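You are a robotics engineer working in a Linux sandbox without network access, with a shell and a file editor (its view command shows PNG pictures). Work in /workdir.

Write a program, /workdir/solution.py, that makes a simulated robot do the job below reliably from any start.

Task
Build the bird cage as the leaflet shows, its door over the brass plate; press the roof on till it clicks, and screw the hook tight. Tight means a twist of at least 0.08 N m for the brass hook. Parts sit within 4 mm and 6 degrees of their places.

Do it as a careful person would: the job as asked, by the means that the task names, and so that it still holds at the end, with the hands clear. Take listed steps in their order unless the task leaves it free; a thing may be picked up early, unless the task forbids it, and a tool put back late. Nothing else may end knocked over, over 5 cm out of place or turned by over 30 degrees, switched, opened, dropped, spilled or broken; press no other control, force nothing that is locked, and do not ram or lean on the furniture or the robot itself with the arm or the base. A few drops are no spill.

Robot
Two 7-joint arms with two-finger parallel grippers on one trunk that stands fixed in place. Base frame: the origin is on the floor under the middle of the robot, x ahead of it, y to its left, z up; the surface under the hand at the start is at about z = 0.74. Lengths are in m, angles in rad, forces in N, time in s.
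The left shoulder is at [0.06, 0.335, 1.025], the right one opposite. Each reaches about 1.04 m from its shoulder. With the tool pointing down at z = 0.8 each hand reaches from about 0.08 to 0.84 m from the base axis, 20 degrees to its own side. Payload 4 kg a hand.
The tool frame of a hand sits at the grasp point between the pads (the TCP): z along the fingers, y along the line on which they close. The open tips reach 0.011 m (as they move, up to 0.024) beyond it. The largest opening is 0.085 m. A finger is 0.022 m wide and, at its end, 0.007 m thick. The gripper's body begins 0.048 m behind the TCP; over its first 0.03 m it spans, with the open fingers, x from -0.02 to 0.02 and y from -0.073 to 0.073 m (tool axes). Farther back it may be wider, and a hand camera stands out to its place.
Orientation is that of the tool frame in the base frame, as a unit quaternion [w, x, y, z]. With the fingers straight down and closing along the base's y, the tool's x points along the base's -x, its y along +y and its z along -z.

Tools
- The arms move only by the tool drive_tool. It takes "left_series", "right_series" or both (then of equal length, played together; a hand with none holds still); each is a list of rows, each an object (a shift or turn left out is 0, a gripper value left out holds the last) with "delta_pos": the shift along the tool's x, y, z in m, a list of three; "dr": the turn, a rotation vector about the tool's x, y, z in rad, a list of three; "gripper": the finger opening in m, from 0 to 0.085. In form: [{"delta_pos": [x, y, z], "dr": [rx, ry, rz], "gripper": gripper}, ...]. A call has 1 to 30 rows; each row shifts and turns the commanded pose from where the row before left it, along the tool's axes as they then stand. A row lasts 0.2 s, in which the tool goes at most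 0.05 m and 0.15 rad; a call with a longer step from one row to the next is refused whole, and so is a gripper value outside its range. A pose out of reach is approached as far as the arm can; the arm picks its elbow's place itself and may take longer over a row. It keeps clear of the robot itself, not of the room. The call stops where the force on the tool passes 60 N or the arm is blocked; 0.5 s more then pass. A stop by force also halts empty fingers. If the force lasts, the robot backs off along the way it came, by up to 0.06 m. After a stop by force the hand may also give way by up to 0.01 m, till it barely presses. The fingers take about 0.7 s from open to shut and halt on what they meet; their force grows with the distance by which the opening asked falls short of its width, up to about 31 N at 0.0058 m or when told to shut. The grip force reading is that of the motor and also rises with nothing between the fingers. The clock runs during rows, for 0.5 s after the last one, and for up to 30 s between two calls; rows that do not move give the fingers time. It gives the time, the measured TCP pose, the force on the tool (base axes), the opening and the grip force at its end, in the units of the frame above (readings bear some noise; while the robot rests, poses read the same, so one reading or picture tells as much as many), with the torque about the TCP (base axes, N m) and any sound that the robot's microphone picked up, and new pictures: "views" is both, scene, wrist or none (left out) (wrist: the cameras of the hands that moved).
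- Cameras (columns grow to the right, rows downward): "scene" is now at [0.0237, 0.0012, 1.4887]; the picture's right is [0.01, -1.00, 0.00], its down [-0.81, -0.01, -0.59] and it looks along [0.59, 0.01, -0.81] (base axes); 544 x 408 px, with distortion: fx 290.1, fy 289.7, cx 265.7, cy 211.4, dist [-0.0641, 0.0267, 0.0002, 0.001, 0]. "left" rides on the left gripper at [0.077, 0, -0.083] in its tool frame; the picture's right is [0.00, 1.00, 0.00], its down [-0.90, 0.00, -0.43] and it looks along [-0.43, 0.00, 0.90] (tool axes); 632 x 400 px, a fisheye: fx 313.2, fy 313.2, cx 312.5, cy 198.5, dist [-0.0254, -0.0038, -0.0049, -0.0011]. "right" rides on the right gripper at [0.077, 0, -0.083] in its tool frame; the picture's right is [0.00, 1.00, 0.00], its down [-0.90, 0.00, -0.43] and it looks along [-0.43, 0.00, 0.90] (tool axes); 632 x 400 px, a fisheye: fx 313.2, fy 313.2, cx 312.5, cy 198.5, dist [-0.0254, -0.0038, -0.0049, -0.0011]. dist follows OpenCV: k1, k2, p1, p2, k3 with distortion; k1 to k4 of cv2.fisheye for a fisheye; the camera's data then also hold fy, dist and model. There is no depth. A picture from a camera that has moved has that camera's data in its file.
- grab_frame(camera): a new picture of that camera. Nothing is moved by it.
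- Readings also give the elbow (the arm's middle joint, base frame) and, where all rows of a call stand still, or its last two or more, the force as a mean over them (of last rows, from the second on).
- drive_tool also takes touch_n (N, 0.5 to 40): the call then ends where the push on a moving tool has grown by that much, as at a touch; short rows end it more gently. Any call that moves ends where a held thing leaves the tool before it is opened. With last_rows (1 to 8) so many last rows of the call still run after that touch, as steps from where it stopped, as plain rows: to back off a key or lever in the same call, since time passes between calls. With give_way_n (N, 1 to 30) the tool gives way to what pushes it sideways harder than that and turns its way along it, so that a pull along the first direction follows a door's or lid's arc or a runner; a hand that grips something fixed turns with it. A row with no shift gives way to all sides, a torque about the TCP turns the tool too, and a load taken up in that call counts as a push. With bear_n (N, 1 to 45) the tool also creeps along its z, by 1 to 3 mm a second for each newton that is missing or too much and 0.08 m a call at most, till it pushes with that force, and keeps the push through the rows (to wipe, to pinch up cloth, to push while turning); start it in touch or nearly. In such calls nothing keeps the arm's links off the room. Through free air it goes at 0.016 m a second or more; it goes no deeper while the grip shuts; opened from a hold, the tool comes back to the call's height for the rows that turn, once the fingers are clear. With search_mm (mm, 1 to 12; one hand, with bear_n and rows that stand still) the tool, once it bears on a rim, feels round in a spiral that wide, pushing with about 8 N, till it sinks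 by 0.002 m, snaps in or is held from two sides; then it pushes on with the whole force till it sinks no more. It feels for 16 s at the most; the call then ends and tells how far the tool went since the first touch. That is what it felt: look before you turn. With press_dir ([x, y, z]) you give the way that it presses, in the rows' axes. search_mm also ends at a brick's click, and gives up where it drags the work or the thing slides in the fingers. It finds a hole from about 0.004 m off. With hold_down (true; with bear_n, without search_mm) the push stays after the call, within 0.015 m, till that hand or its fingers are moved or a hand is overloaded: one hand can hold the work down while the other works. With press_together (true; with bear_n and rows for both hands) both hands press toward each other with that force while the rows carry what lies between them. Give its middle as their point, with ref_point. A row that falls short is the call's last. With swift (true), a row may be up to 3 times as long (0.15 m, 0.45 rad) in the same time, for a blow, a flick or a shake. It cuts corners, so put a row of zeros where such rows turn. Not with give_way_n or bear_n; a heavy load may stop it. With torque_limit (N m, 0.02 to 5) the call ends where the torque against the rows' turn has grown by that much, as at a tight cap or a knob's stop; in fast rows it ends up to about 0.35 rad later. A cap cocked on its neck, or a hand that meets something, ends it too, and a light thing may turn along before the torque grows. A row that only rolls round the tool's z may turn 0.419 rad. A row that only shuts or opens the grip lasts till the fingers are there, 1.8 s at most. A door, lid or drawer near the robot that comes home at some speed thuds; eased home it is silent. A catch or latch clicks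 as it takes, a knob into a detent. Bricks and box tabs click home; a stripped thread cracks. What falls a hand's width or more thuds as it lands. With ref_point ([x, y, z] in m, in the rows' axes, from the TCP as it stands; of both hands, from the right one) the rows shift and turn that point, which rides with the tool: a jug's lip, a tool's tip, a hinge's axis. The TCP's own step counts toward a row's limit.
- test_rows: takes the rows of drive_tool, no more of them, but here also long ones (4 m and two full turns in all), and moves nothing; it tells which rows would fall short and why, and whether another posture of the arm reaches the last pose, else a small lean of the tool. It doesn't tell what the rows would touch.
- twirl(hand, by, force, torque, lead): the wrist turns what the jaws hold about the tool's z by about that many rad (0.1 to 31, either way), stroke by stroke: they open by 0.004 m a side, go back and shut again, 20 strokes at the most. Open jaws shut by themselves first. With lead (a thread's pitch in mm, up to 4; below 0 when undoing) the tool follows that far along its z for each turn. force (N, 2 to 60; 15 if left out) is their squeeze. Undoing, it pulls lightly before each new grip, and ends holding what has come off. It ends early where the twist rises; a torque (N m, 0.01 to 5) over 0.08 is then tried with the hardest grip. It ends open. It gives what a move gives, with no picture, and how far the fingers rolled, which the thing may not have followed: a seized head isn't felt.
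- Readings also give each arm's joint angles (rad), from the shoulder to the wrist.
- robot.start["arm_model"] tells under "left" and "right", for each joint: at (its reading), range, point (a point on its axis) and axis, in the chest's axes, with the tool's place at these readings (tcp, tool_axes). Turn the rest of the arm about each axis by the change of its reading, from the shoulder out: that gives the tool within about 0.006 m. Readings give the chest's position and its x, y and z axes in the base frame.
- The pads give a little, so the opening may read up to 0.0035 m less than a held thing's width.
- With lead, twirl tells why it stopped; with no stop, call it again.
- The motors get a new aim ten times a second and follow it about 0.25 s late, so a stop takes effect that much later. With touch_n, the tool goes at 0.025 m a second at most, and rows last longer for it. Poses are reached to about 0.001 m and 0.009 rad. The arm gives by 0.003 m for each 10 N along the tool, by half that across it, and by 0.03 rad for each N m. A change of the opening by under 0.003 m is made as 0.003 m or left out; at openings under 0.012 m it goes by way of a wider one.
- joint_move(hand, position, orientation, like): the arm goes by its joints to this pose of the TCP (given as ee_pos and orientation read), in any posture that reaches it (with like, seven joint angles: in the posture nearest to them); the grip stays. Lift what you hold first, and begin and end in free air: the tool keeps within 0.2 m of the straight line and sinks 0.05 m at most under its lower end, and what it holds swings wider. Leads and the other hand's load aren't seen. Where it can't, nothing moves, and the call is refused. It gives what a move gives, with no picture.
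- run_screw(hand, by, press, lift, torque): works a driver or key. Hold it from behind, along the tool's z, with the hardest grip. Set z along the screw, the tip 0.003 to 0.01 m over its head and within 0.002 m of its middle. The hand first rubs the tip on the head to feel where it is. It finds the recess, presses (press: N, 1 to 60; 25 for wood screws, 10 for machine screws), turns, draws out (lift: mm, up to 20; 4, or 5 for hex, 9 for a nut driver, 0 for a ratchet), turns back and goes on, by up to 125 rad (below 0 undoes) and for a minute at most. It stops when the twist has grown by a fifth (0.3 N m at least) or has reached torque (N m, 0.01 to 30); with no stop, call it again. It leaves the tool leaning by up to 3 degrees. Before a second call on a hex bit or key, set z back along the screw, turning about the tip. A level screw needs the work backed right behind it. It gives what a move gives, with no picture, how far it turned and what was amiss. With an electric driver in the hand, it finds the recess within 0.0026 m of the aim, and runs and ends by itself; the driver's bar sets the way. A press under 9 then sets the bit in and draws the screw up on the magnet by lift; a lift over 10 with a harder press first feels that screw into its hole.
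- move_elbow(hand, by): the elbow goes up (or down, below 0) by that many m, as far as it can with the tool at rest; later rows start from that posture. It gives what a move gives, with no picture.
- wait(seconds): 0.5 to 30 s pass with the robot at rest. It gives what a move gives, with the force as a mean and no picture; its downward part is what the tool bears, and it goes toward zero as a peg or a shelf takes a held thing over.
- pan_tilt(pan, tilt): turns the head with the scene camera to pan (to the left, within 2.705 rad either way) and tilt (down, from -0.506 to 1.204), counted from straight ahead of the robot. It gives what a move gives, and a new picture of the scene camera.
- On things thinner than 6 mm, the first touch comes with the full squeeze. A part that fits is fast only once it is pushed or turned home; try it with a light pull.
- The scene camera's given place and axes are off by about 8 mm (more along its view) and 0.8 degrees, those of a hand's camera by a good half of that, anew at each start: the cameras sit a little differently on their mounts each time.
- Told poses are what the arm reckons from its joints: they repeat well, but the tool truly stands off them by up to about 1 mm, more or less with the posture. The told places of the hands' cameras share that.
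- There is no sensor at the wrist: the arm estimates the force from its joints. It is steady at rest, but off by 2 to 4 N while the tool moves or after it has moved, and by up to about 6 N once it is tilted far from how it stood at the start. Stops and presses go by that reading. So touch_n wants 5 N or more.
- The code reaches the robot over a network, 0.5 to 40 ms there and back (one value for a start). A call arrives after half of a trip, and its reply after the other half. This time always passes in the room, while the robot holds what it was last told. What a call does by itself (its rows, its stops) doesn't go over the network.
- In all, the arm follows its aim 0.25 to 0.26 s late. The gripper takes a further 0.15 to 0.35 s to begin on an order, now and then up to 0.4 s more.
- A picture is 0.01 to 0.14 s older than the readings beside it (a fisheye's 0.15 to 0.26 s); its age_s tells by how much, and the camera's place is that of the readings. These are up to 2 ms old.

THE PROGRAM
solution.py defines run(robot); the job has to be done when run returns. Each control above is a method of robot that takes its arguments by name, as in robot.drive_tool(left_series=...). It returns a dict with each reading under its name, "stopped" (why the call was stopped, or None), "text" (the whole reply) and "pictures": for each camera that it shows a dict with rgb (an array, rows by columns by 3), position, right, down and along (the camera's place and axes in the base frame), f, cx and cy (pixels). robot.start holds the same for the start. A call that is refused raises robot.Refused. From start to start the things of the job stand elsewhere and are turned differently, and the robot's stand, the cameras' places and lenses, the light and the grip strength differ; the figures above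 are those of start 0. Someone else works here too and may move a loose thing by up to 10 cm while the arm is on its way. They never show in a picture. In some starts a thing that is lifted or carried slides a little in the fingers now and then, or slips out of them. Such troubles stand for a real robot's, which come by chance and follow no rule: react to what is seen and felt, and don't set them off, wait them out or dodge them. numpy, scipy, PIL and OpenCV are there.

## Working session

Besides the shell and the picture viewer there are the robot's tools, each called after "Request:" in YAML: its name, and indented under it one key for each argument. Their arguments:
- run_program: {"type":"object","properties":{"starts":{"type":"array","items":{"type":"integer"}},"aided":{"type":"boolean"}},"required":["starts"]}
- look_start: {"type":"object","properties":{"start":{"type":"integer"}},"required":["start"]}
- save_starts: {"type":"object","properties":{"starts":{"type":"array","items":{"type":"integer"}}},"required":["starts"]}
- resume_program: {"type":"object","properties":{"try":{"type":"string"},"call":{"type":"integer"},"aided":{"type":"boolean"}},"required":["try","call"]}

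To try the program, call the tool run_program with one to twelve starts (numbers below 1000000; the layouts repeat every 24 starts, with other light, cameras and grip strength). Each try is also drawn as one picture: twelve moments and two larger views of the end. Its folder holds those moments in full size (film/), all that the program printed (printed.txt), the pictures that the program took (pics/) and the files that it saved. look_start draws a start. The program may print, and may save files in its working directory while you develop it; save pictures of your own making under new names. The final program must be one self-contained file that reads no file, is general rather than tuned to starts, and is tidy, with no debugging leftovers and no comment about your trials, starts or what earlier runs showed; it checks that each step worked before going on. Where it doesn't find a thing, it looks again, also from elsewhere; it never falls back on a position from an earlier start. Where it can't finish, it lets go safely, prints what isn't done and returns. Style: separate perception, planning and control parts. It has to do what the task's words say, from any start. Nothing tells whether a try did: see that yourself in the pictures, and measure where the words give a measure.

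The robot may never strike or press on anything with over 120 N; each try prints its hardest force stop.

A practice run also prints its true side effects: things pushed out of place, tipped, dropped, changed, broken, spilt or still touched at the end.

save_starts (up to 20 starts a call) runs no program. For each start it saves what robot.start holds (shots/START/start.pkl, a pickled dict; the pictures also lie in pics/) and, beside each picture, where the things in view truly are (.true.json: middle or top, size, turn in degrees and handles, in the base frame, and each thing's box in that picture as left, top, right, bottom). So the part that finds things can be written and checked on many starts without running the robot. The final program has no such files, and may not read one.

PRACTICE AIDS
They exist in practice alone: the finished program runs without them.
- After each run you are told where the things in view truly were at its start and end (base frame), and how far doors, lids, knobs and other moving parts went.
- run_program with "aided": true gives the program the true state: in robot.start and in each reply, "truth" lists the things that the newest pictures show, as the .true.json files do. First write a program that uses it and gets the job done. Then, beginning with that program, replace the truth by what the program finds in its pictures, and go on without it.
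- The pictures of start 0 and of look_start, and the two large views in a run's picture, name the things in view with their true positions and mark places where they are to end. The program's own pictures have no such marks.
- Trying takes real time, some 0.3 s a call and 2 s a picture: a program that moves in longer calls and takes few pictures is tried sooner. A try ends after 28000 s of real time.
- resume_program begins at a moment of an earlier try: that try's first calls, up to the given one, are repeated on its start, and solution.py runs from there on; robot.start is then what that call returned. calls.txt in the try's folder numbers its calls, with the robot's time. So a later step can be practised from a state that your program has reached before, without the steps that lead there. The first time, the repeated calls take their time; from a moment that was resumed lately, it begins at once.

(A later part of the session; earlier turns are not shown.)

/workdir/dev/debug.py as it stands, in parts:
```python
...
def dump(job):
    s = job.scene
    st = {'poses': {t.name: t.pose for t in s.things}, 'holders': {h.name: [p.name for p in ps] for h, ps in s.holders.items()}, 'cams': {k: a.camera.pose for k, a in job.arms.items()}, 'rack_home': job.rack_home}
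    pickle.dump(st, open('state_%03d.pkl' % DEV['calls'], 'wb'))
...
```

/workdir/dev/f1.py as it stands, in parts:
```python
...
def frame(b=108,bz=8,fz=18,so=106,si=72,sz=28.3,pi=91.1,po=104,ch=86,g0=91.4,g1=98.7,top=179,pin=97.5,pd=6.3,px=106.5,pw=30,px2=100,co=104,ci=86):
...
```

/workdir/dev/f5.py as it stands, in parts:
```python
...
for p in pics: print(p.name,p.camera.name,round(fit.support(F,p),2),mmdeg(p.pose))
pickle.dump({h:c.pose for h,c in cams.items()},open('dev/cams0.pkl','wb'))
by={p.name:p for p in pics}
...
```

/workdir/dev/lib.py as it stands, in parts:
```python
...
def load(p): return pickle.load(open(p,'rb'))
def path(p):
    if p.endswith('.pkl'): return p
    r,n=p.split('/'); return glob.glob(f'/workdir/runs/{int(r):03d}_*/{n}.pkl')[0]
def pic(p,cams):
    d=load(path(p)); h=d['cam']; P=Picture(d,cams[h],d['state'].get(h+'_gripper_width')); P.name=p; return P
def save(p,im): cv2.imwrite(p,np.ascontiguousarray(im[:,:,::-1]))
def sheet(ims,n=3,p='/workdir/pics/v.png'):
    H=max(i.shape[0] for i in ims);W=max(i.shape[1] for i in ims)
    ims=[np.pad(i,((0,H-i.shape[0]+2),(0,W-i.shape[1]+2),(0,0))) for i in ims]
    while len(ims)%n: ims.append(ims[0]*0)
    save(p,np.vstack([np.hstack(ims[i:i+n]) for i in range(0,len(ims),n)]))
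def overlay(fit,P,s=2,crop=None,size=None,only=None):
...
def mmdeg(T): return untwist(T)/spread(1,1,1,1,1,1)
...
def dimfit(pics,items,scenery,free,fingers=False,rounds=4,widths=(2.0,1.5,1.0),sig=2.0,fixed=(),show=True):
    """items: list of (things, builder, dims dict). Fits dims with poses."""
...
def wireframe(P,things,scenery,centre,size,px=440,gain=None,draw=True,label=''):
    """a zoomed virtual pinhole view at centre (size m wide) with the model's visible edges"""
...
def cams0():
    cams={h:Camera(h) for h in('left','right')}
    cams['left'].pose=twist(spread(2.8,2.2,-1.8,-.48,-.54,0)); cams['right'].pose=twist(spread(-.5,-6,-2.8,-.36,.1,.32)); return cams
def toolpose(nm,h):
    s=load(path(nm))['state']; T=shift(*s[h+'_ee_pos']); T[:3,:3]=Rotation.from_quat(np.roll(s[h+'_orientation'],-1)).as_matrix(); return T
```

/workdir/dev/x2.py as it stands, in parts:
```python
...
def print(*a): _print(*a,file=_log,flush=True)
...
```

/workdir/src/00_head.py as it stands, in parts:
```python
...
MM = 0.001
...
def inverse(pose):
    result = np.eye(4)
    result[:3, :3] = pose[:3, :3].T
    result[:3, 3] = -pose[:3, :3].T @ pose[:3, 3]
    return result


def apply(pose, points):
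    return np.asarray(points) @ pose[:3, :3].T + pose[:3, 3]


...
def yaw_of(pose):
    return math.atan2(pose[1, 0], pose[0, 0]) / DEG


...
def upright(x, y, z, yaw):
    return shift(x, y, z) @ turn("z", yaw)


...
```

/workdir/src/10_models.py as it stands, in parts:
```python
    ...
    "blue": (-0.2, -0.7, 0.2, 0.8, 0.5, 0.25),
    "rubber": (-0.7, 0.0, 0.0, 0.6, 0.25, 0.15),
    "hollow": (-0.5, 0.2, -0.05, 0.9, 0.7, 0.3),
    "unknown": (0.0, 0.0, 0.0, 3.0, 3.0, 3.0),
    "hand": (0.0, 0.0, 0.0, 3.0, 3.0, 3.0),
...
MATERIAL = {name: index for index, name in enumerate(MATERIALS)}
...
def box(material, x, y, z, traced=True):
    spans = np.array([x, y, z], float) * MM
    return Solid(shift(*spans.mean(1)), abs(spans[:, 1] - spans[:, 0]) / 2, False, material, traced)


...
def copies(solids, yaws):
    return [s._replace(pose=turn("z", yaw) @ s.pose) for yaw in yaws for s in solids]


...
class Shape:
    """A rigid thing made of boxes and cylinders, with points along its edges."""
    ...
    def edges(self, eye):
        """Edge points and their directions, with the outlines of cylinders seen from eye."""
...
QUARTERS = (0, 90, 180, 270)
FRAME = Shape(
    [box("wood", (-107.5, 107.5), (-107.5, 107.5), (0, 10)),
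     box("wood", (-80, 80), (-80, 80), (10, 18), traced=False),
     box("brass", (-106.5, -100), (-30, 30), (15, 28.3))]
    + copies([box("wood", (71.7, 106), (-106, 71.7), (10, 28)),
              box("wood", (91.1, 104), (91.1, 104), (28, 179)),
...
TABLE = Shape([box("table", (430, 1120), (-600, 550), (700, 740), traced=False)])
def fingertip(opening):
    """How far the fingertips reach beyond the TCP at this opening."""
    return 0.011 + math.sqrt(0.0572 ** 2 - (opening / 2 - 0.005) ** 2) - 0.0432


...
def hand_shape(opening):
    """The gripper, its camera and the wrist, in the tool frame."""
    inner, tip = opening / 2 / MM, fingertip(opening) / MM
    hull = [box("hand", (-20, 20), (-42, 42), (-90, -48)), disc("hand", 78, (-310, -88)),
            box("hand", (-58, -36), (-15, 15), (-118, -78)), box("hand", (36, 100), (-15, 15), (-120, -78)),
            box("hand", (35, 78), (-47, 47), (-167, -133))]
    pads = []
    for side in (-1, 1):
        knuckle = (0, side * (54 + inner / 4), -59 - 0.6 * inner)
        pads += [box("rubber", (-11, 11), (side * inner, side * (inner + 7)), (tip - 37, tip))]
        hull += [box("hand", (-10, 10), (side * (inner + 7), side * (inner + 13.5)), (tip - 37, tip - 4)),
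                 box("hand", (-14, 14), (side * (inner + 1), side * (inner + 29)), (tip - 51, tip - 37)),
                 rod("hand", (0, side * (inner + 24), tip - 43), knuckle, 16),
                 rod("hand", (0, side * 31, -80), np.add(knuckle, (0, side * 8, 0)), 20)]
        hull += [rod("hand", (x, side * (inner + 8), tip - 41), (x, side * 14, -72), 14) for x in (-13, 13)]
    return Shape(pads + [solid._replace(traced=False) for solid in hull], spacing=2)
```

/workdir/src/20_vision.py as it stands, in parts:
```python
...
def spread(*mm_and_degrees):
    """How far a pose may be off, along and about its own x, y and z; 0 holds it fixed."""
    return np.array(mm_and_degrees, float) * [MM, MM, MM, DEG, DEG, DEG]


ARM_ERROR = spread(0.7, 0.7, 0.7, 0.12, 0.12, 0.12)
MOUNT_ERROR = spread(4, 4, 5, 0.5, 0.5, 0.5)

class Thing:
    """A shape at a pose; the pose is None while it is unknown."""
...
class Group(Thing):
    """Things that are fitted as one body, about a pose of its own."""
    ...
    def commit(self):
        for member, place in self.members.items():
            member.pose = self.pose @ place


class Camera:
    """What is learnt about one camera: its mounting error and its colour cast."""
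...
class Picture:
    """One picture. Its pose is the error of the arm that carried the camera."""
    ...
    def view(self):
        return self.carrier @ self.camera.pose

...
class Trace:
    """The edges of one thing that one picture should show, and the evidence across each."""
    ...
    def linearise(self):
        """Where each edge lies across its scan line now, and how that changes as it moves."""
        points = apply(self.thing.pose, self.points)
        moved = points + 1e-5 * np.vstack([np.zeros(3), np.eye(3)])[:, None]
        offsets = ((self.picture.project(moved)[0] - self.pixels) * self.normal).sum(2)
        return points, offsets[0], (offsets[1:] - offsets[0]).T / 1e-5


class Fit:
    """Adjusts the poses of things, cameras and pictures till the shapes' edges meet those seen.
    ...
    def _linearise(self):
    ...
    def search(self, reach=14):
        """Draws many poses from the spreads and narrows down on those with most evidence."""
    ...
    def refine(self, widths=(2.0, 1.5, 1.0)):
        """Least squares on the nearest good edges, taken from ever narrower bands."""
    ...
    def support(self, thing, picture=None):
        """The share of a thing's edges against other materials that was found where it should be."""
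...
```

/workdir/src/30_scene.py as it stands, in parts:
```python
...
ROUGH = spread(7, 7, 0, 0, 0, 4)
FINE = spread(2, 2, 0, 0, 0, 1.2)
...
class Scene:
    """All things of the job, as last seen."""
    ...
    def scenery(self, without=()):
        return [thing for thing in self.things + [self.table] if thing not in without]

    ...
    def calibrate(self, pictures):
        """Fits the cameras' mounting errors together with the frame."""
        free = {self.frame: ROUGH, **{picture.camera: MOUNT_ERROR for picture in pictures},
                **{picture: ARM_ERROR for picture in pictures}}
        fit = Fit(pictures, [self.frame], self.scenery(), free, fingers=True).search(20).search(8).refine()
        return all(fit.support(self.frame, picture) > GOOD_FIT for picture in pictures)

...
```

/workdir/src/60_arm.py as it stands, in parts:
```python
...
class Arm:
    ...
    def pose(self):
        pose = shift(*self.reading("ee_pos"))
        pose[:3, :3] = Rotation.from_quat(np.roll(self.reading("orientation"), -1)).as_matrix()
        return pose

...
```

View /workdir/pics/v.png

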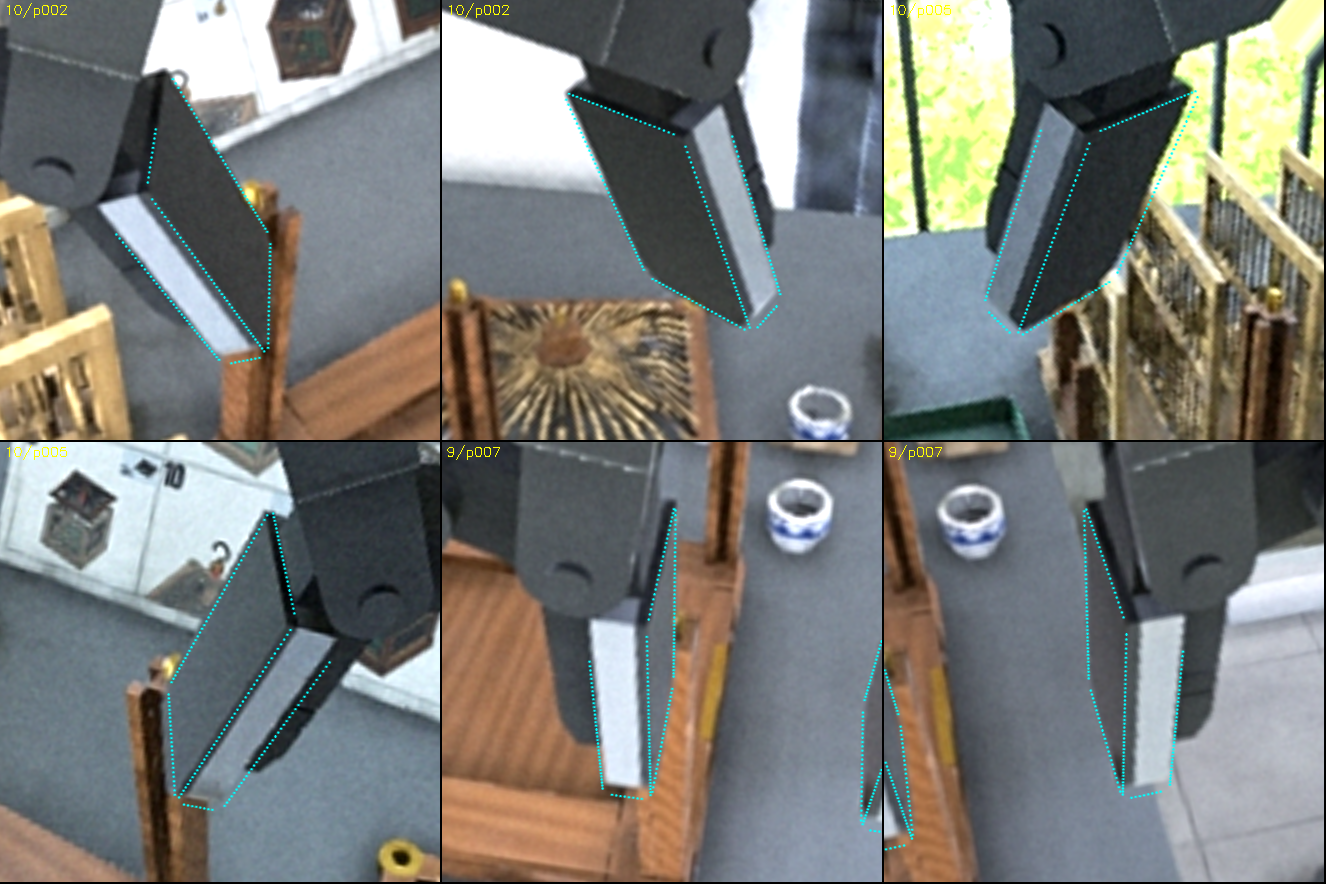

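```bash
cd /workdir && cat > dev/f6.py <<'E'
exec(open('/workdir/dev/lib.py').read())
cams=cams0()
names='3/frame0 3/frame1 4/post0 4/post1 4/post2 4/post3 4/post4 3/pan0 3/rack0 3/roof0 3/cup0'.split()+['10/p%03d'%i for i in range(1,7)]
pics=[pic(n,cams) for n in names]
F=Thing('frame',FRAME,upright(.615,-.02,.74,0))
for h in('left','right'):
    ps=[p for p in pics if p.camera.name==h]
    free={cams[h]:MOUNT_ERROR,F:spread(.5,.5,0,0,0,.2),**{p:ARM_ERROR for p in ps}}
    fit=Fit(ps,[F],[Thing('t',TABLE,np.eye(4))],free); fit.refine((3,2,1))
    # extra params: f, cx, cy, k1, edge bias
    ev=np.vstack([t.evidence for t in fit.traces]); pl=np.vstack([t.places for t in fit.traces])
    X=[]
    for t in fit.traces:
        d=t.picture.data; c=t.pixels-(d['cx'],d['cy']); r2=(c**2).sum(1)/d['f']**2; rad=(c*t.normal).sum(1)
        sil=(t.sides[0]!=t.sides[1]); out=np.where(t.sides[0]==MATERIAL['wood'],1,-1)*sil
        X.append(np.c_[rad*.01,t.normal*2,rad*r2*.01,out])
    X=np.vstack(X); off,rows=fit._linearise(); A=np.c_[rows,X]; st0=np.r_[fit.state,np.zeros(5)]; st=st0.copy()
    for w in (1,1,.8,.8,.7,.7,.6,.6):
        ms=pl-(off+A@(st-st0))[:,None]; W=ev*np.exp(-.5*(ms/w)**2); b=np.arange(len(A)),W.argmax(1); m,wt=ms[b],W[b]
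        H=A.T@(A*wt[:,None])+np.eye(len(st)); st=st+np.linalg.solve(H,A.T@(wt*m)-st)
    print(h,'f%, cx/2, cy/2, k1%, bias px',st[-5:],'sd',np.sqrt(np.diag(np.linalg.inv(H)))[-5:],'cam',st[:6]*MOUNT_ERROR/spread(1,1,1,1,1,1),'rms',np.sqrt((wt*m*m).sum()/wt.sum()), wt.mean())
E
python3 dev/f6.py; python3 - <<'E'
exec(open('/workdir/dev/lib.py').read())
for n in('10/p001','10/p004'):
    d=load(path(n)); print({k:v for k,v in d.items() if k not in('rgb','truth','state','things')})
E
```

```text
left f%, cx/2, cy/2, k1%, bias px [ 0.13 -0.13 -0.48 -0.3  -0.07] sd [0.21 0.55 0.48 0.17 0.05] cam [ 0.14  0.2  -0.45  0.23 -0.06  0.08] rms 0.28981922352965667 0.34235693036182285
right f%, cx/2, cy/2, k1%, bias px [ 0.2   0.27 -0.39  0.04 -0.16] sd [0.29 0.7  0.57 0.27 0.07] cam [-0.4   0.12 -1.07  0.17  0.04 -0.07] rms 0.2756381474304574 0.3083678886047912
{'position': array([0.41, 0.02, 1.11]), 'right': array([ 0.18,  0.98, -0.  ]), 'down': array([ 0.81, -0.14,  0.57]), 'along': array([ 0.56, -0.1 , -0.82]), 'f': 313.2, 'cx': 312.5, 'cy': 198.5, 'fy': 313.2, 'dist': array([-0.03, -0.  , -0.  , -0.  ]), 'model': 'fisheye', 'age_s': 0.223, 'cam': 'left', 'tag': ''}
{'position': array([ 0.41, -0.06,  1.12]), 'right': array([-0.17,  0.99,  0.  ]), 'down': array([0.81, 0.14, 0.57]), 'along': array([ 0.56,  0.1 , -0.82]), 'f': 313.2, 'cx': 312.5, 'cy': 198.5, 'fy': 313.2, 'dist': array([-0.03, -0.  , -0.  , -0.  ]), 'model': 'fisheye', 'age_s': 0.231, 'cam': 'right', 'tag': ''}
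```

```bash
cd /workdir && python3 - <<'E'
import re
s=open('src/10_models.py').read()
s=s.replace('''    "rubber": (-0.7, 0.0, 0.0, 0.6, 0.25, 0.15),
''','''    "rubber": (-0.7, 0.0, 0.0, 0.6, 0.25, 0.15),
    "steel": (0.3, 0.0, 0.0, 0.6, 0.25, 0.15),
''')
open('src/10_models.py','w').write(s)
E
cat > dev/f7.py <<'E'
exec(open('/workdir/dev/lib.py').read())
import inspect
cams=cams0()
for h,p in pickle.load(open('dev/cams0.pkl','rb')).items(): cams[h].pose=p
def pads(w,tip=-1,ln=37,hw=11,ins=0,rub=1.2,th=7):
    inner,t=w/2/MM+ins,fingertip(w)/MM+tip; S=[]
    for s in(-1,1):
        S+=[box('rubber',(-hw,hw),(s*inner,s*(inner+rub)),(t-ln,t)),box('steel',(-hw,hw),(s*(inner+rub),s*(inner+th)),(t-ln,t))]
    return Shape(S+hand_shape(w).solids[2:],2.01)
def go(names):
    D={k:v.default for k,v in inspect.signature(pads).parameters.items() if k!='w'}; keys=list(D); d0=dict(D)
    pics=[pic(n,cams) for n in names]
    for it in range(4):
        A=[];ev=[];pl=[]
        for P in pics:
            w=round(load(path(P.name))['state'][P.camera.name+'_gripper_width'],4); T=Thing('p',pads(w,**D),P.tool); tr=Trace(P,T,[T],4)
            eye=apply(inverse(T.pose),P.view[:3,3]); E=T.shape.edges(eye)[0]; idx=cKDTree(E).query(tr.points)[1]; g=tr.linearise()[2]@T.pose[:3,:3]
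            A.append(np.array([(((pads(w,**{**D,k:D[k]+1e-5}).edges(eye)[0]-E)[idx]/1e-5)*g).sum(1) for k in keys]).T); ev.append(tr.evidence); pl.append(tr.places)
        A,ev,pl=map(np.vstack,(A,ev,pl)); x0=np.array([D[k]-d0[k] for k in keys]); x=x0.copy()
        for w in ((2,1.5,1,1) if it<2 else (1,.8,.7)):
            ms=pl-(A@(x-x0))[:,None]; W=ev*np.exp(-.5*(ms/w)**2); b=np.arange(len(A)),W.argmax(1); m,wt=ms[b],W[b]
            H=A.T@(A*wt[:,None])+np.eye(len(x)); x=x+np.linalg.solve(H,A.T@(wt*m)-x)
        D={k:d0[k]+v for k,v in zip(keys,x)}
    print(names[0],{k:round(v,2) for k,v in D.items()},np.sqrt(np.diag(np.linalg.inv(H))),'rms %.2f'%np.sqrt((wt*m*m).sum()/wt.sum()),'hit %.2f'%((abs(m)<1)&(ev[b]>.2)).mean(),len(m))
    return D,pics
go(['10/p001','10/p002','10/p003','9/p001','9/p002','9/p003'])
D,pics=go(['10/p004','10/p005','10/p006','9/p004','9/p005','9/p006','10/p010'])
go(['9/p007','9/p008','10/p007','10/p008'])
go(['10/p009'])
E
python3 dev/f7.py
```

```text
10/p001 {'tip': np.float64(0.61), 'ln': np.float64(37.37), 'hw': np.float64(10.94), 'ins': np.float64(0.07), 'rub': np.float64(1.51), 'th': np.float64(6.47)} [0.14 0.16 0.05 0.03 0.05 0.12] rms 0.38 hit 0.92 1104
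10/p004 {'tip': np.float64(-1.87), 'ln': np.float64(36.6), 'hw': np.float64(10.97), 'ins': np.float64(-0.74), 'rub': np.float64(1.55), 'th': np.float64(8.24)} [0.11 0.17 0.05 0.03 0.04 0.2 ] rms 0.26 hit 0.62 1260
9/p007 {'tip': np.float64(-1.89), 'ln': np.float64(36.07), 'hw': np.float64(10.56), 'ins': np.float64(-0.06), 'rub': np.float64(1.66), 'th': np.float64(6.77)} [0.3  0.38 0.17 0.04 0.06 0.19] rms 0.43 hit 0.87 644
10/p009 {'tip': np.float64(-2.53), 'ln': np.float64(36.84), 'hw': np.float64(10.67), 'ins': np.float64(-0.4), 'rub': np.float64(1.64), 'th': np.float64(6.84)} [0.8  0.97 0.5  0.07 0.1  0.3 ] rms 0.48 hit 0.92 106
```

```bash
cd /workdir && python3 - <<'E'
s=open('src/10_models.py').read()
s=s.replace("return 0.011 + math.sqrt(0.0572 ** 2 - (opening / 2 - 0.005) ** 2) - 0.0432","return 0.0108 + math.sqrt(0.0575 ** 2 - (opening / 2 - 0.0057) ** 2) - 0.044")
s=s.replace('''        pads += [box("rubber", (-11, 11), (side * inner, side * (inner + 7)), (tip - 37, tip))]
''','''        pads += [box(material, (-11, 11), (side * (inner + a), side * (inner + b)), (tip - 37.5, tip))
                 for material, a, b in (("rubber", 0, 1.5), ("steel", 1.5, 6.8))]
''')
open('src/10_models.py','w').write(s)
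E
cat > dev/f8.py <<'E'
exec(open('/workdir/dev/lib.py').read())
import time
ims=[]
for s in range(12):
    st=load(f'/workdir/shots/{s}/start.pkl')
    for h in('left','right'):
        cam=Camera(h); P=Picture(st['pictures'][h],cam,st[h+'_gripper_width']); t=time.time()
        fit=Fit([P],[],[],{cam:MOUNT_ERROR},True).search(30).search(10).refine()
        hit=np.concatenate(fit.found).mean(); sd=np.sqrt(np.diag(np.linalg.inv(fit.information)))*fit.scale/spread(1,1,1,1,1,1)
        print(s,h,mmdeg(cam.pose),'hit %.2f'%hit,sd,'%.1fs'%(time.time()-t))
        if s<6: ims.append(overlay(fit,P,crop=True,size=560))
sheet(ims,3)
E
python3 dev/f8.py
```

```text
0 left [ 2.61  3.19 -2.54 -0.26 -0.46 -0.04] hit 0.92 [0.53 0.51 0.24 0.28 0.21 0.19] 0.1s
0 right [-1.81 -4.7  -4.36 -0.05  0.15  0.21] hit 0.90 [0.51 0.55 0.28 0.3  0.19 0.18] 0.1s
1 left [-1.88  1.33  1.79  0.23  0.13  0.09] hit 0.89 [0.56 0.5  0.25 0.29 0.23 0.2 ] 0.1s
1 right [-4.75 -5.92  0.16 -0.08  0.29  0.26] hit 0.87 [0.51 0.51 0.27 0.29 0.2  0.19] 0.1s
2 left [-5.91 -2.5  -4.17  0.12 -0.26  0.25] hit 0.87 [0.56 0.56 0.28 0.3  0.21 0.22] 0.1s
2 right [ 2.45 -1.72  2.01 -0.15  0.16 -0.13] hit 0.80 [0.54 0.51 0.25 0.3  0.22 0.19] 0.1s
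3 left [ 0.15 -1.29 -0.31 -0.13 -0.02  0.08] hit 0.88 [0.54 0.52 0.26 0.3  0.22 0.19] 0.1s
3 right [-3.09  0.11 -3.49  0.18  0.36  0.19] hit 0.85 [0.55 0.55 0.3  0.3  0.21 0.22] 0.1s
4 left [ 2.81  4.23 -4.7  -0.44  0.02  0.3 ] hit 0.84 [0.61 0.56 0.28 0.31 0.24 0.22] 0.1s
4 right [ 2.29 -1.35  4.36 -0.12 -0.    0.17] hit 0.85 [0.49 0.47 0.23 0.28 0.2  0.17] 0.1s
5 left [ 1.1  -1.38  1.11 -0.28 -0.14 -0.01] hit 0.82 [0.6  0.54 0.26 0.31 0.24 0.22] 0.1s
5 right [-0.95  4.09 -7.42 -0.21 -0.05 -0.19] hit 0.80 [0.62 0.61 0.35 0.32 0.24 0.23] 0.1s
6 left [-1.86  3.79  7.77  0.07  0.17  0.23] hit 0.88 [0.48 0.42 0.2  0.26 0.21 0.17] 0.1s
6 right [1.5  3.32 3.88 0.1  0.32 0.1 ] hit 0.76 [0.55 0.49 0.23 0.29 0.23 0.19] 0.1s
7 left [ 0.35 -1.72  6.74  0.08 -0.17 -0.42] hit 0.80 [0.56 0.47 0.24 0.29 0.23 0.2 ] 0.1s
7 right [ 0.78 -3.62  1.59  0.1   0.12 -0.1 ] hit 0.82 [0.51 0.51 0.25 0.3  0.2  0.18] 0.1s
8 left [-0.13 -1.81  0.22  0.19  0.01  0.33] hit 0.88 [0.5  0.49 0.25 0.28 0.2  0.19] 0.1s
8 right [  5.02   2.37 -11.22  -0.01  -0.32   0.05] hit 0.81 [0.61 0.66 0.34 0.33 0.23 0.22] 0.1s
9 left [-0.46 -2.31 -1.99  0.05  0.06  0.01] hit 0.91 [0.52 0.52 0.26 0.29 0.2  0.19] 0.1s
9 right [-1.99  2.17 11.43 -0.11  0.18  0.36] hit 0.75 [0.5  0.43 0.21 0.28 0.22 0.17] 0.1s
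10 left [-3.59  0.17  1.33  0.01  0.04  0.37] hit 0.91 [0.53 0.48 0.24 0.28 0.21 0.2 ] 0.1s
10 right [-0.18 -1.3  -2.9   0.11 -0.2  -0.7 ] hit 0.79 [0.52 0.54 0.27 0.3  0.21 0.19] 0.1s
11 left [-3.84  0.95  1.86 -0.05 -0.18  0.17] hit 0.88 [0.53 0.48 0.25 0.28 0.21 0.2 ] 0.1s
11 right [ 3.9   0.78  1.62 -0.17  0.28  0.24] hit 0.45 [0.72 0.61 0.33 0.36 0.31 0.28] 0.1s
```

View /workdir/pics/v.png

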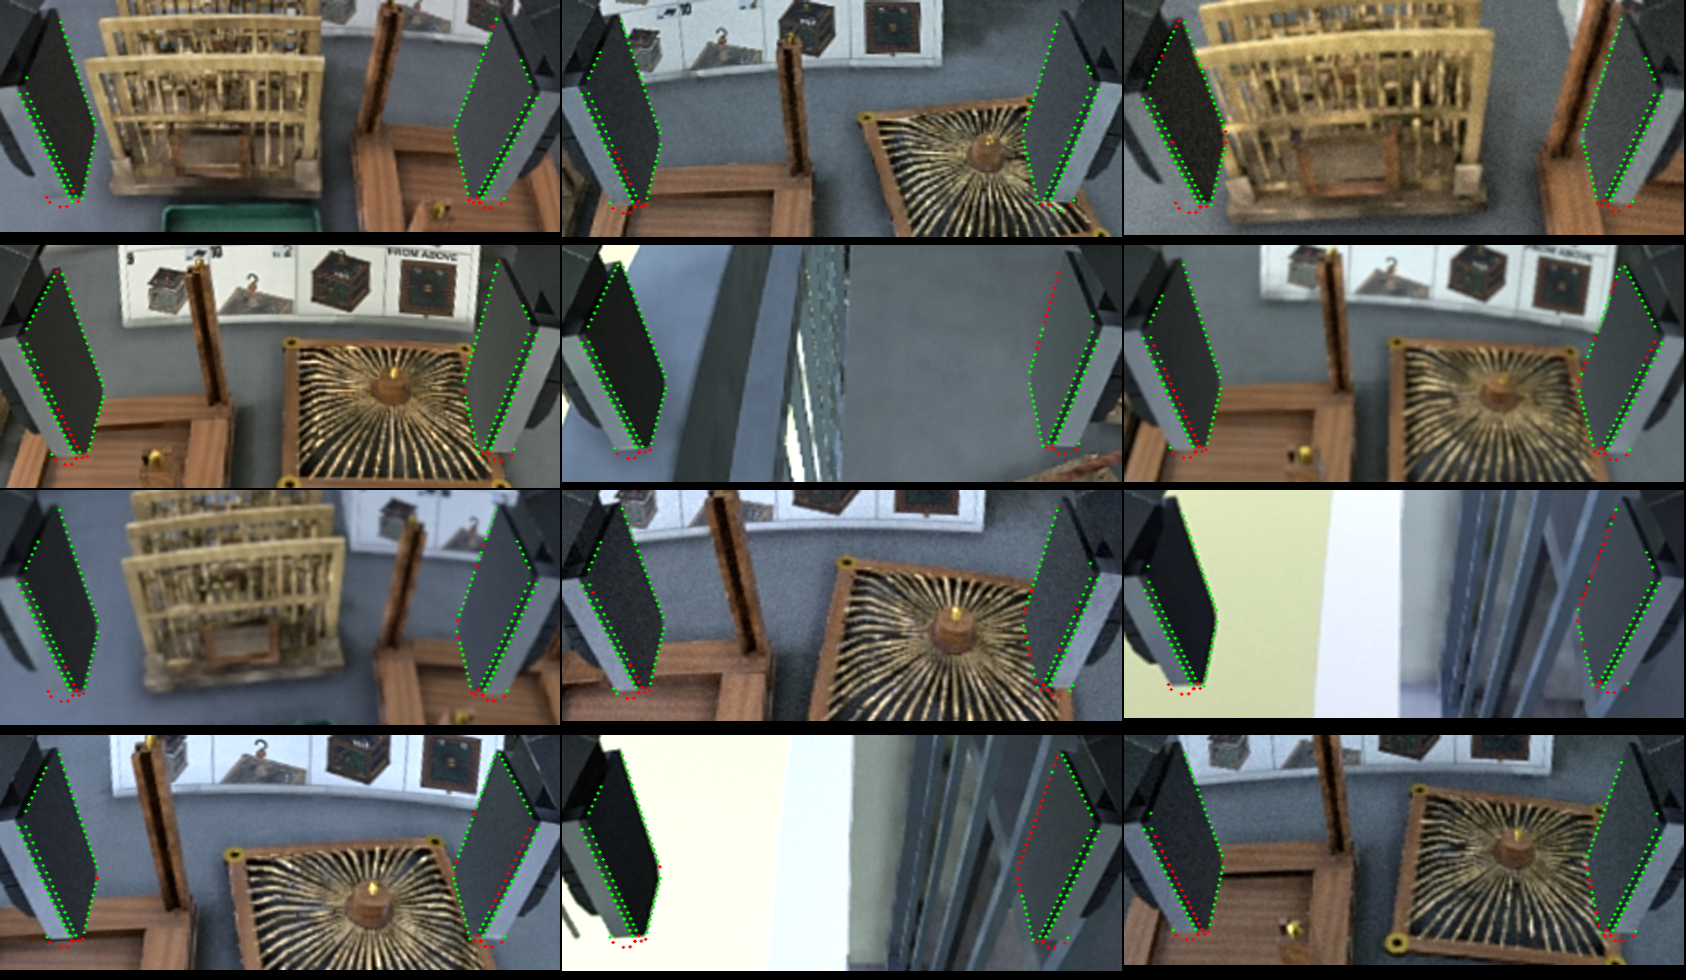

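```bash
cd /workdir && python3 - <<'E'
s=open('src/10_models.py').read()
s=s.replace('''        pads += [box(material, (-11, 11), (side * (inner + a), side * (inner + b)), (tip - 37.5, tip))
                 for material, a, b in (("rubber", 0, 1.5), ("steel", 1.5, 6.8))]
''','''        pads += [box("rubber", (-11, 11), (side * inner, side * (inner + 1.5)), (tip - 37.5, tip))]
        hull += [box("steel", (-11, 11), (side * (inner + 1.5), side * (inner + 7)), (tip - 37.5, tip))]
''')
open('src/10_models.py','w').write(s)
s=open('src/20_vision.py').read()
s=s.replace("MOUNT_ERROR = spread(4, 4, 5, 0.5, 0.5, 0.5)","MOUNT_ERROR = spread(3.5, 3.5, 6.5, 0.4, 0.4, 0.4)")
open('src/20_vision.py','w').write(s)
E
sed -i 's/search(30).search(10)/search(40).search(24).search(10)/; s/if s<6:/if s>=6:/' dev/f8.py; python3 dev/f8.py | cut -c1-70
```

```text
0 left [ 2.45  3.24 -2.56 -0.23 -0.4  -0.07] hit 0.94 [0.53 0.52 0.25 
0 right [-1.8  -4.62 -4.41 -0.01  0.13  0.19] hit 0.90 [0.52 0.55 0.28
1 left [-1.87  1.21  1.85  0.14  0.12  0.06] hit 0.92 [0.55 0.51 0.25 
1 right [-4.65 -5.84  0.12 -0.04  0.23  0.26] hit 0.89 [0.51 0.52 0.28
2 left [-6.   -2.56 -4.14  0.08 -0.22  0.21] hit 0.88 [0.55 0.56 0.29 
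2 right [ 2.58 -1.59  1.98 -0.1   0.1  -0.12] hit 0.79 [0.54 0.53 0.25
3 left [ 0.19 -1.19 -0.32 -0.09 -0.04  0.07] hit 0.89 [0.53 0.53 0.26 
3 right [-2.94 -0.05 -3.46  0.08  0.29  0.18] hit 0.85 [0.56 0.56 0.31
4 left [ 2.78  4.45 -4.77 -0.32  0.02  0.27] hit 0.85 [0.59 0.57 0.28 
4 right [ 2.3  -1.29  4.35 -0.1  -0.01  0.16] hit 0.88 [0.5  0.49 0.24
5 left [ 1.13 -1.21  1.05 -0.18 -0.16 -0.02] hit 0.82 [0.58 0.54 0.26 
5 right [-0.9   4.18 -7.43 -0.17 -0.06 -0.16] hit 0.79 [0.61 0.61 0.36
6 left [-1.78  3.68  7.8  -0.    0.13  0.22] hit 0.89 [0.49 0.44 0.21 
6 right [1.6  3.23 3.94 0.03 0.27 0.11] hit 0.73 [0.55 0.51 0.24 0.31 
7 left [ 0.44 -1.74  6.76  0.06 -0.2  -0.37] hit 0.81 [0.54 0.48 0.24 
7 right [ 0.83 -3.66  1.61  0.07  0.1  -0.09] hit 0.83 [0.52 0.52 0.26
8 left [-0.13 -1.94  0.28  0.12  0.    0.31] hit 0.90 [0.5  0.5  0.25 
8 right [  4.77   2.33 -11.26  -0.05  -0.21   0.04] hit 0.81 [0.62 0.6
9 left [-0.37 -2.33 -1.98  0.02  0.01  0.01] hit 0.95 [0.51 0.53 0.26 
9 right [-1.99  2.2  11.45 -0.1   0.17  0.35] hit 0.73 [0.51 0.45 0.22
10 left [-3.6   0.14  1.35 -0.02  0.03  0.34] hit 0.94 [0.52 0.5  0.25
10 right [-0.1  -1.39 -2.85  0.05 -0.21 -0.64] hit 0.78 [0.53 0.55 0.2
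11 left [-3.9   0.96  1.88 -0.06 -0.16  0.14] hit 0.91 [0.52 0.5  0.26
11 right [ 8.65 -2.18 -8.19 -0.14  0.29 -0.09] hit 0.78 [0.6  0.63 0.2
```

View /workdir/pics/v.png

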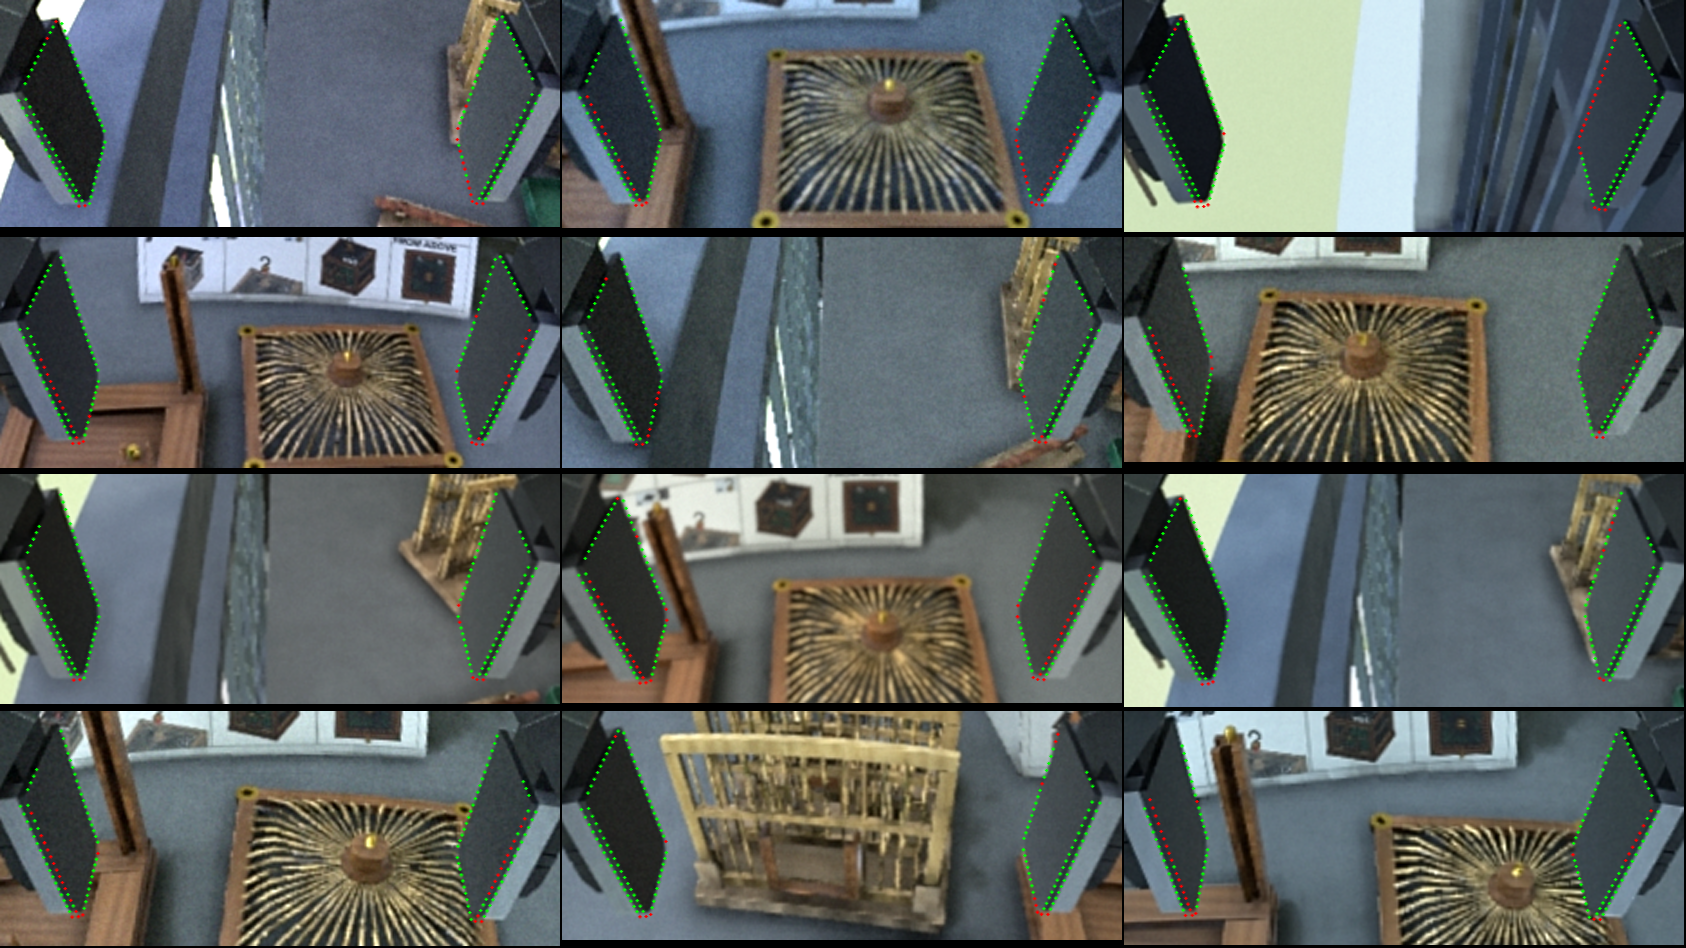

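```bash
cd /workdir && python3 - <<'E'
s=open('src/30_scene.py').read()
old=s[s.index('        """Fits the cameras\' mounting errors together with the frame."""'):s.index('        return all(fit.support(self.frame, picture)')]
new='''        """Fits the hand cameras' mounting errors: to the finger pads first, then also to the frame."""
        cameras = {picture.camera: MOUNT_ERROR for picture in pictures}
        for camera in cameras:
            own = [picture for picture in pictures if picture.camera is camera]
            Fit(own, [], [], {camera: MOUNT_ERROR}, fingers=True).search(40).search(24).search(10).refine()
        free = {self.frame: ROUGH, **cameras, **{picture: ARM_ERROR for picture in pictures}}
        Fit(pictures, [self.frame], self.scenery(), {self.frame: ROUGH}).search(14).refine()
        fit = Fit(pictures, [self.frame], self.scenery(), free, fingers=True).refine((3, 2, 1.5)).refine()
'''
s=s.replace(old,new); open('src/30_scene.py','w').write(s)
E
cat >> dev/lib.py <<'E'
def scene_at(nm,cams=None):
    """Scene with the poses believed when the picture was taken"""
    s=Scene(); d=load(path(nm))
    for t in s.things: t.pose=d['things'][t.name]
    return s
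E
cat > dev/f9.py <<'E'
exec(open('/workdir/dev/lib.py').read())
import inspect
for r in (9,10):
    cams={h:Camera(h) for h in('left','right')}
    pics=[pic('%d/p%03d'%(r,i),cams) for i in range(1,7)]; s=scene_at('%d/p006'%r)
    print(s.calibrate(pics),{h:mmdeg(c.pose) for h,c in cams.items()},s.frame.pose[:3,3]*1000,yaw_of(s.frame.pose))
    for p in pics: print('  ',mmdeg(p.pose))
pickle.dump({h:c.pose for h,c in cams.items()},open('dev/cams0.pkl','wb'))
def pan(o=70,i=67,h=22,e=62,fl=3):
    return Shape([box("green", (-69, 69), (-69, 69), (0, fl), traced=False)]+ copies([box("green", (i, o), (-e, e), (0, h))], QUARTERS), spacing=4.01)
D={k:v.default for k,v in inspect.signature(pan).parameters.items()}
s.pan.shape=pan(); ps=pics+[pic('10/p007',cams),pic('10/p008',cams),pic('3/pan0',cams)]
free={s.pan:FINE,**{p:ARM_ERROR for p in ps}}
fit=dimfit(ps,[([s.pan],pan,D)],s.scenery(),free,fixed=('e','fl')); print(s.pan.pose[:3,3],yaw_of(s.pan.pose))
ims=[wireframe(ps[k],[s.pan],s.scenery(),apply(s.pan.pose,np.array(c)*MM),sz,330) for k,c,sz in((7,(65,65,15),.06),(7,(-65,65,15),.06),(7,(65,-65,15),.06),(1,(0,0,10),.2),(2,(0,0,10),.2))]
s2=scene_at('10/p010'); s2.pan.shape=s.pan.shape; s2.frame.pose=s.frame.pose
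p2=[pic('10/p009',cams),pic('10/p010',cams)]; tool=toolpose('10/p009','left'); hand=Thing('hand',hand_shape(.003),tool); before=s2.pan.pose
held=Group([s2.pan],tool); fit=Fit(p2,[held,s2.frame],s2.scenery([s2.pan])+[hand],{held:spread(3,1,3,2,2,.5),**{p:ARM_ERROR for p in p2}}).search().refine(); held.commit()
print([[round(fit.support(t,p),2) for p in p2] for t in fit.targets],mmdeg(inverse(tool)@held.pose),[mmdeg(p.pose) for p in p2],s2.pan.pose[:3,3])
ims+=[wireframe(p2[1],[s2.pan,s2.frame],s2.scenery()+[hand],apply(s2.pan.pose,np.array(c)*MM),sz,330) for c,sz in(((0,0,10),.2),((-60,-60,10),.08),((60,-60,10),.08))]
sheet(ims,4)
E
python3 dev/f9.py
```

```text
True {'left': array([ 2.67,  3.04, -2.49, -0.35, -0.48, -0.01]), 'right': array([-1.78, -5.06, -4.21, -0.24,  0.1 ,  0.18])} [614.68 -20.54 740.  ] 0.05325980358918196
   [-0.7  -0.19  0.02  0.03 -0.09 -0.01]
   [-0.48 -0.03  0.6  -0.03 -0.    0.04]
   [ 0.23 -0.34  0.42  0.04  0.02  0.02]
   [ 0.76 -0.08  0.32 -0.03  0.1   0.01]
   [ 0.17 -0.08  0.4  -0.01 -0.06 -0.02]
   [-0.43 -0.55  0.4   0.07 -0.07 -0.03]
True {'left': array([ 2.64,  3.04, -2.49, -0.35, -0.48, -0.03]), 'right': array([-1.73, -5.03, -4.24, -0.23,  0.08,  0.18])} [614.69 -20.59 740.  ] 0.041965548882162265
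   [-0.69 -0.24  0.15  0.03 -0.07  0.02]
   [-0.56 -0.06  0.51 -0.04 -0.01  0.03]
   [ 0.22 -0.44  0.37  0.05  0.01  0.02]
   [ 0.82 -0.16  0.39 -0.01  0.09 -0.  ]
   [ 0.25  0.04  0.49 -0.03 -0.05 -0.02]
   [-0.31 -0.44  0.28  0.06 -0.06 -0.02]
o=70.0(0.2) i=67.3(0.2) h=21.0(0.6)  rms 0.31
[0.56 0.2  0.74] -88.93230747935779
[[np.float64(0.57), np.float64(0.0)], [np.float64(0.71), np.float64(0.65)]] [-1.41 -0.37 -0.49  1.16 -0.19  0.15] [array([ 0.45,  0.5 ,  0.37, -0.02,  0.03,  0.11]), array([ 0.15, -0.3 ,  0.49,  0.02, -0.04, -0.  ])] [ 0.61 -0.02  0.78]
```

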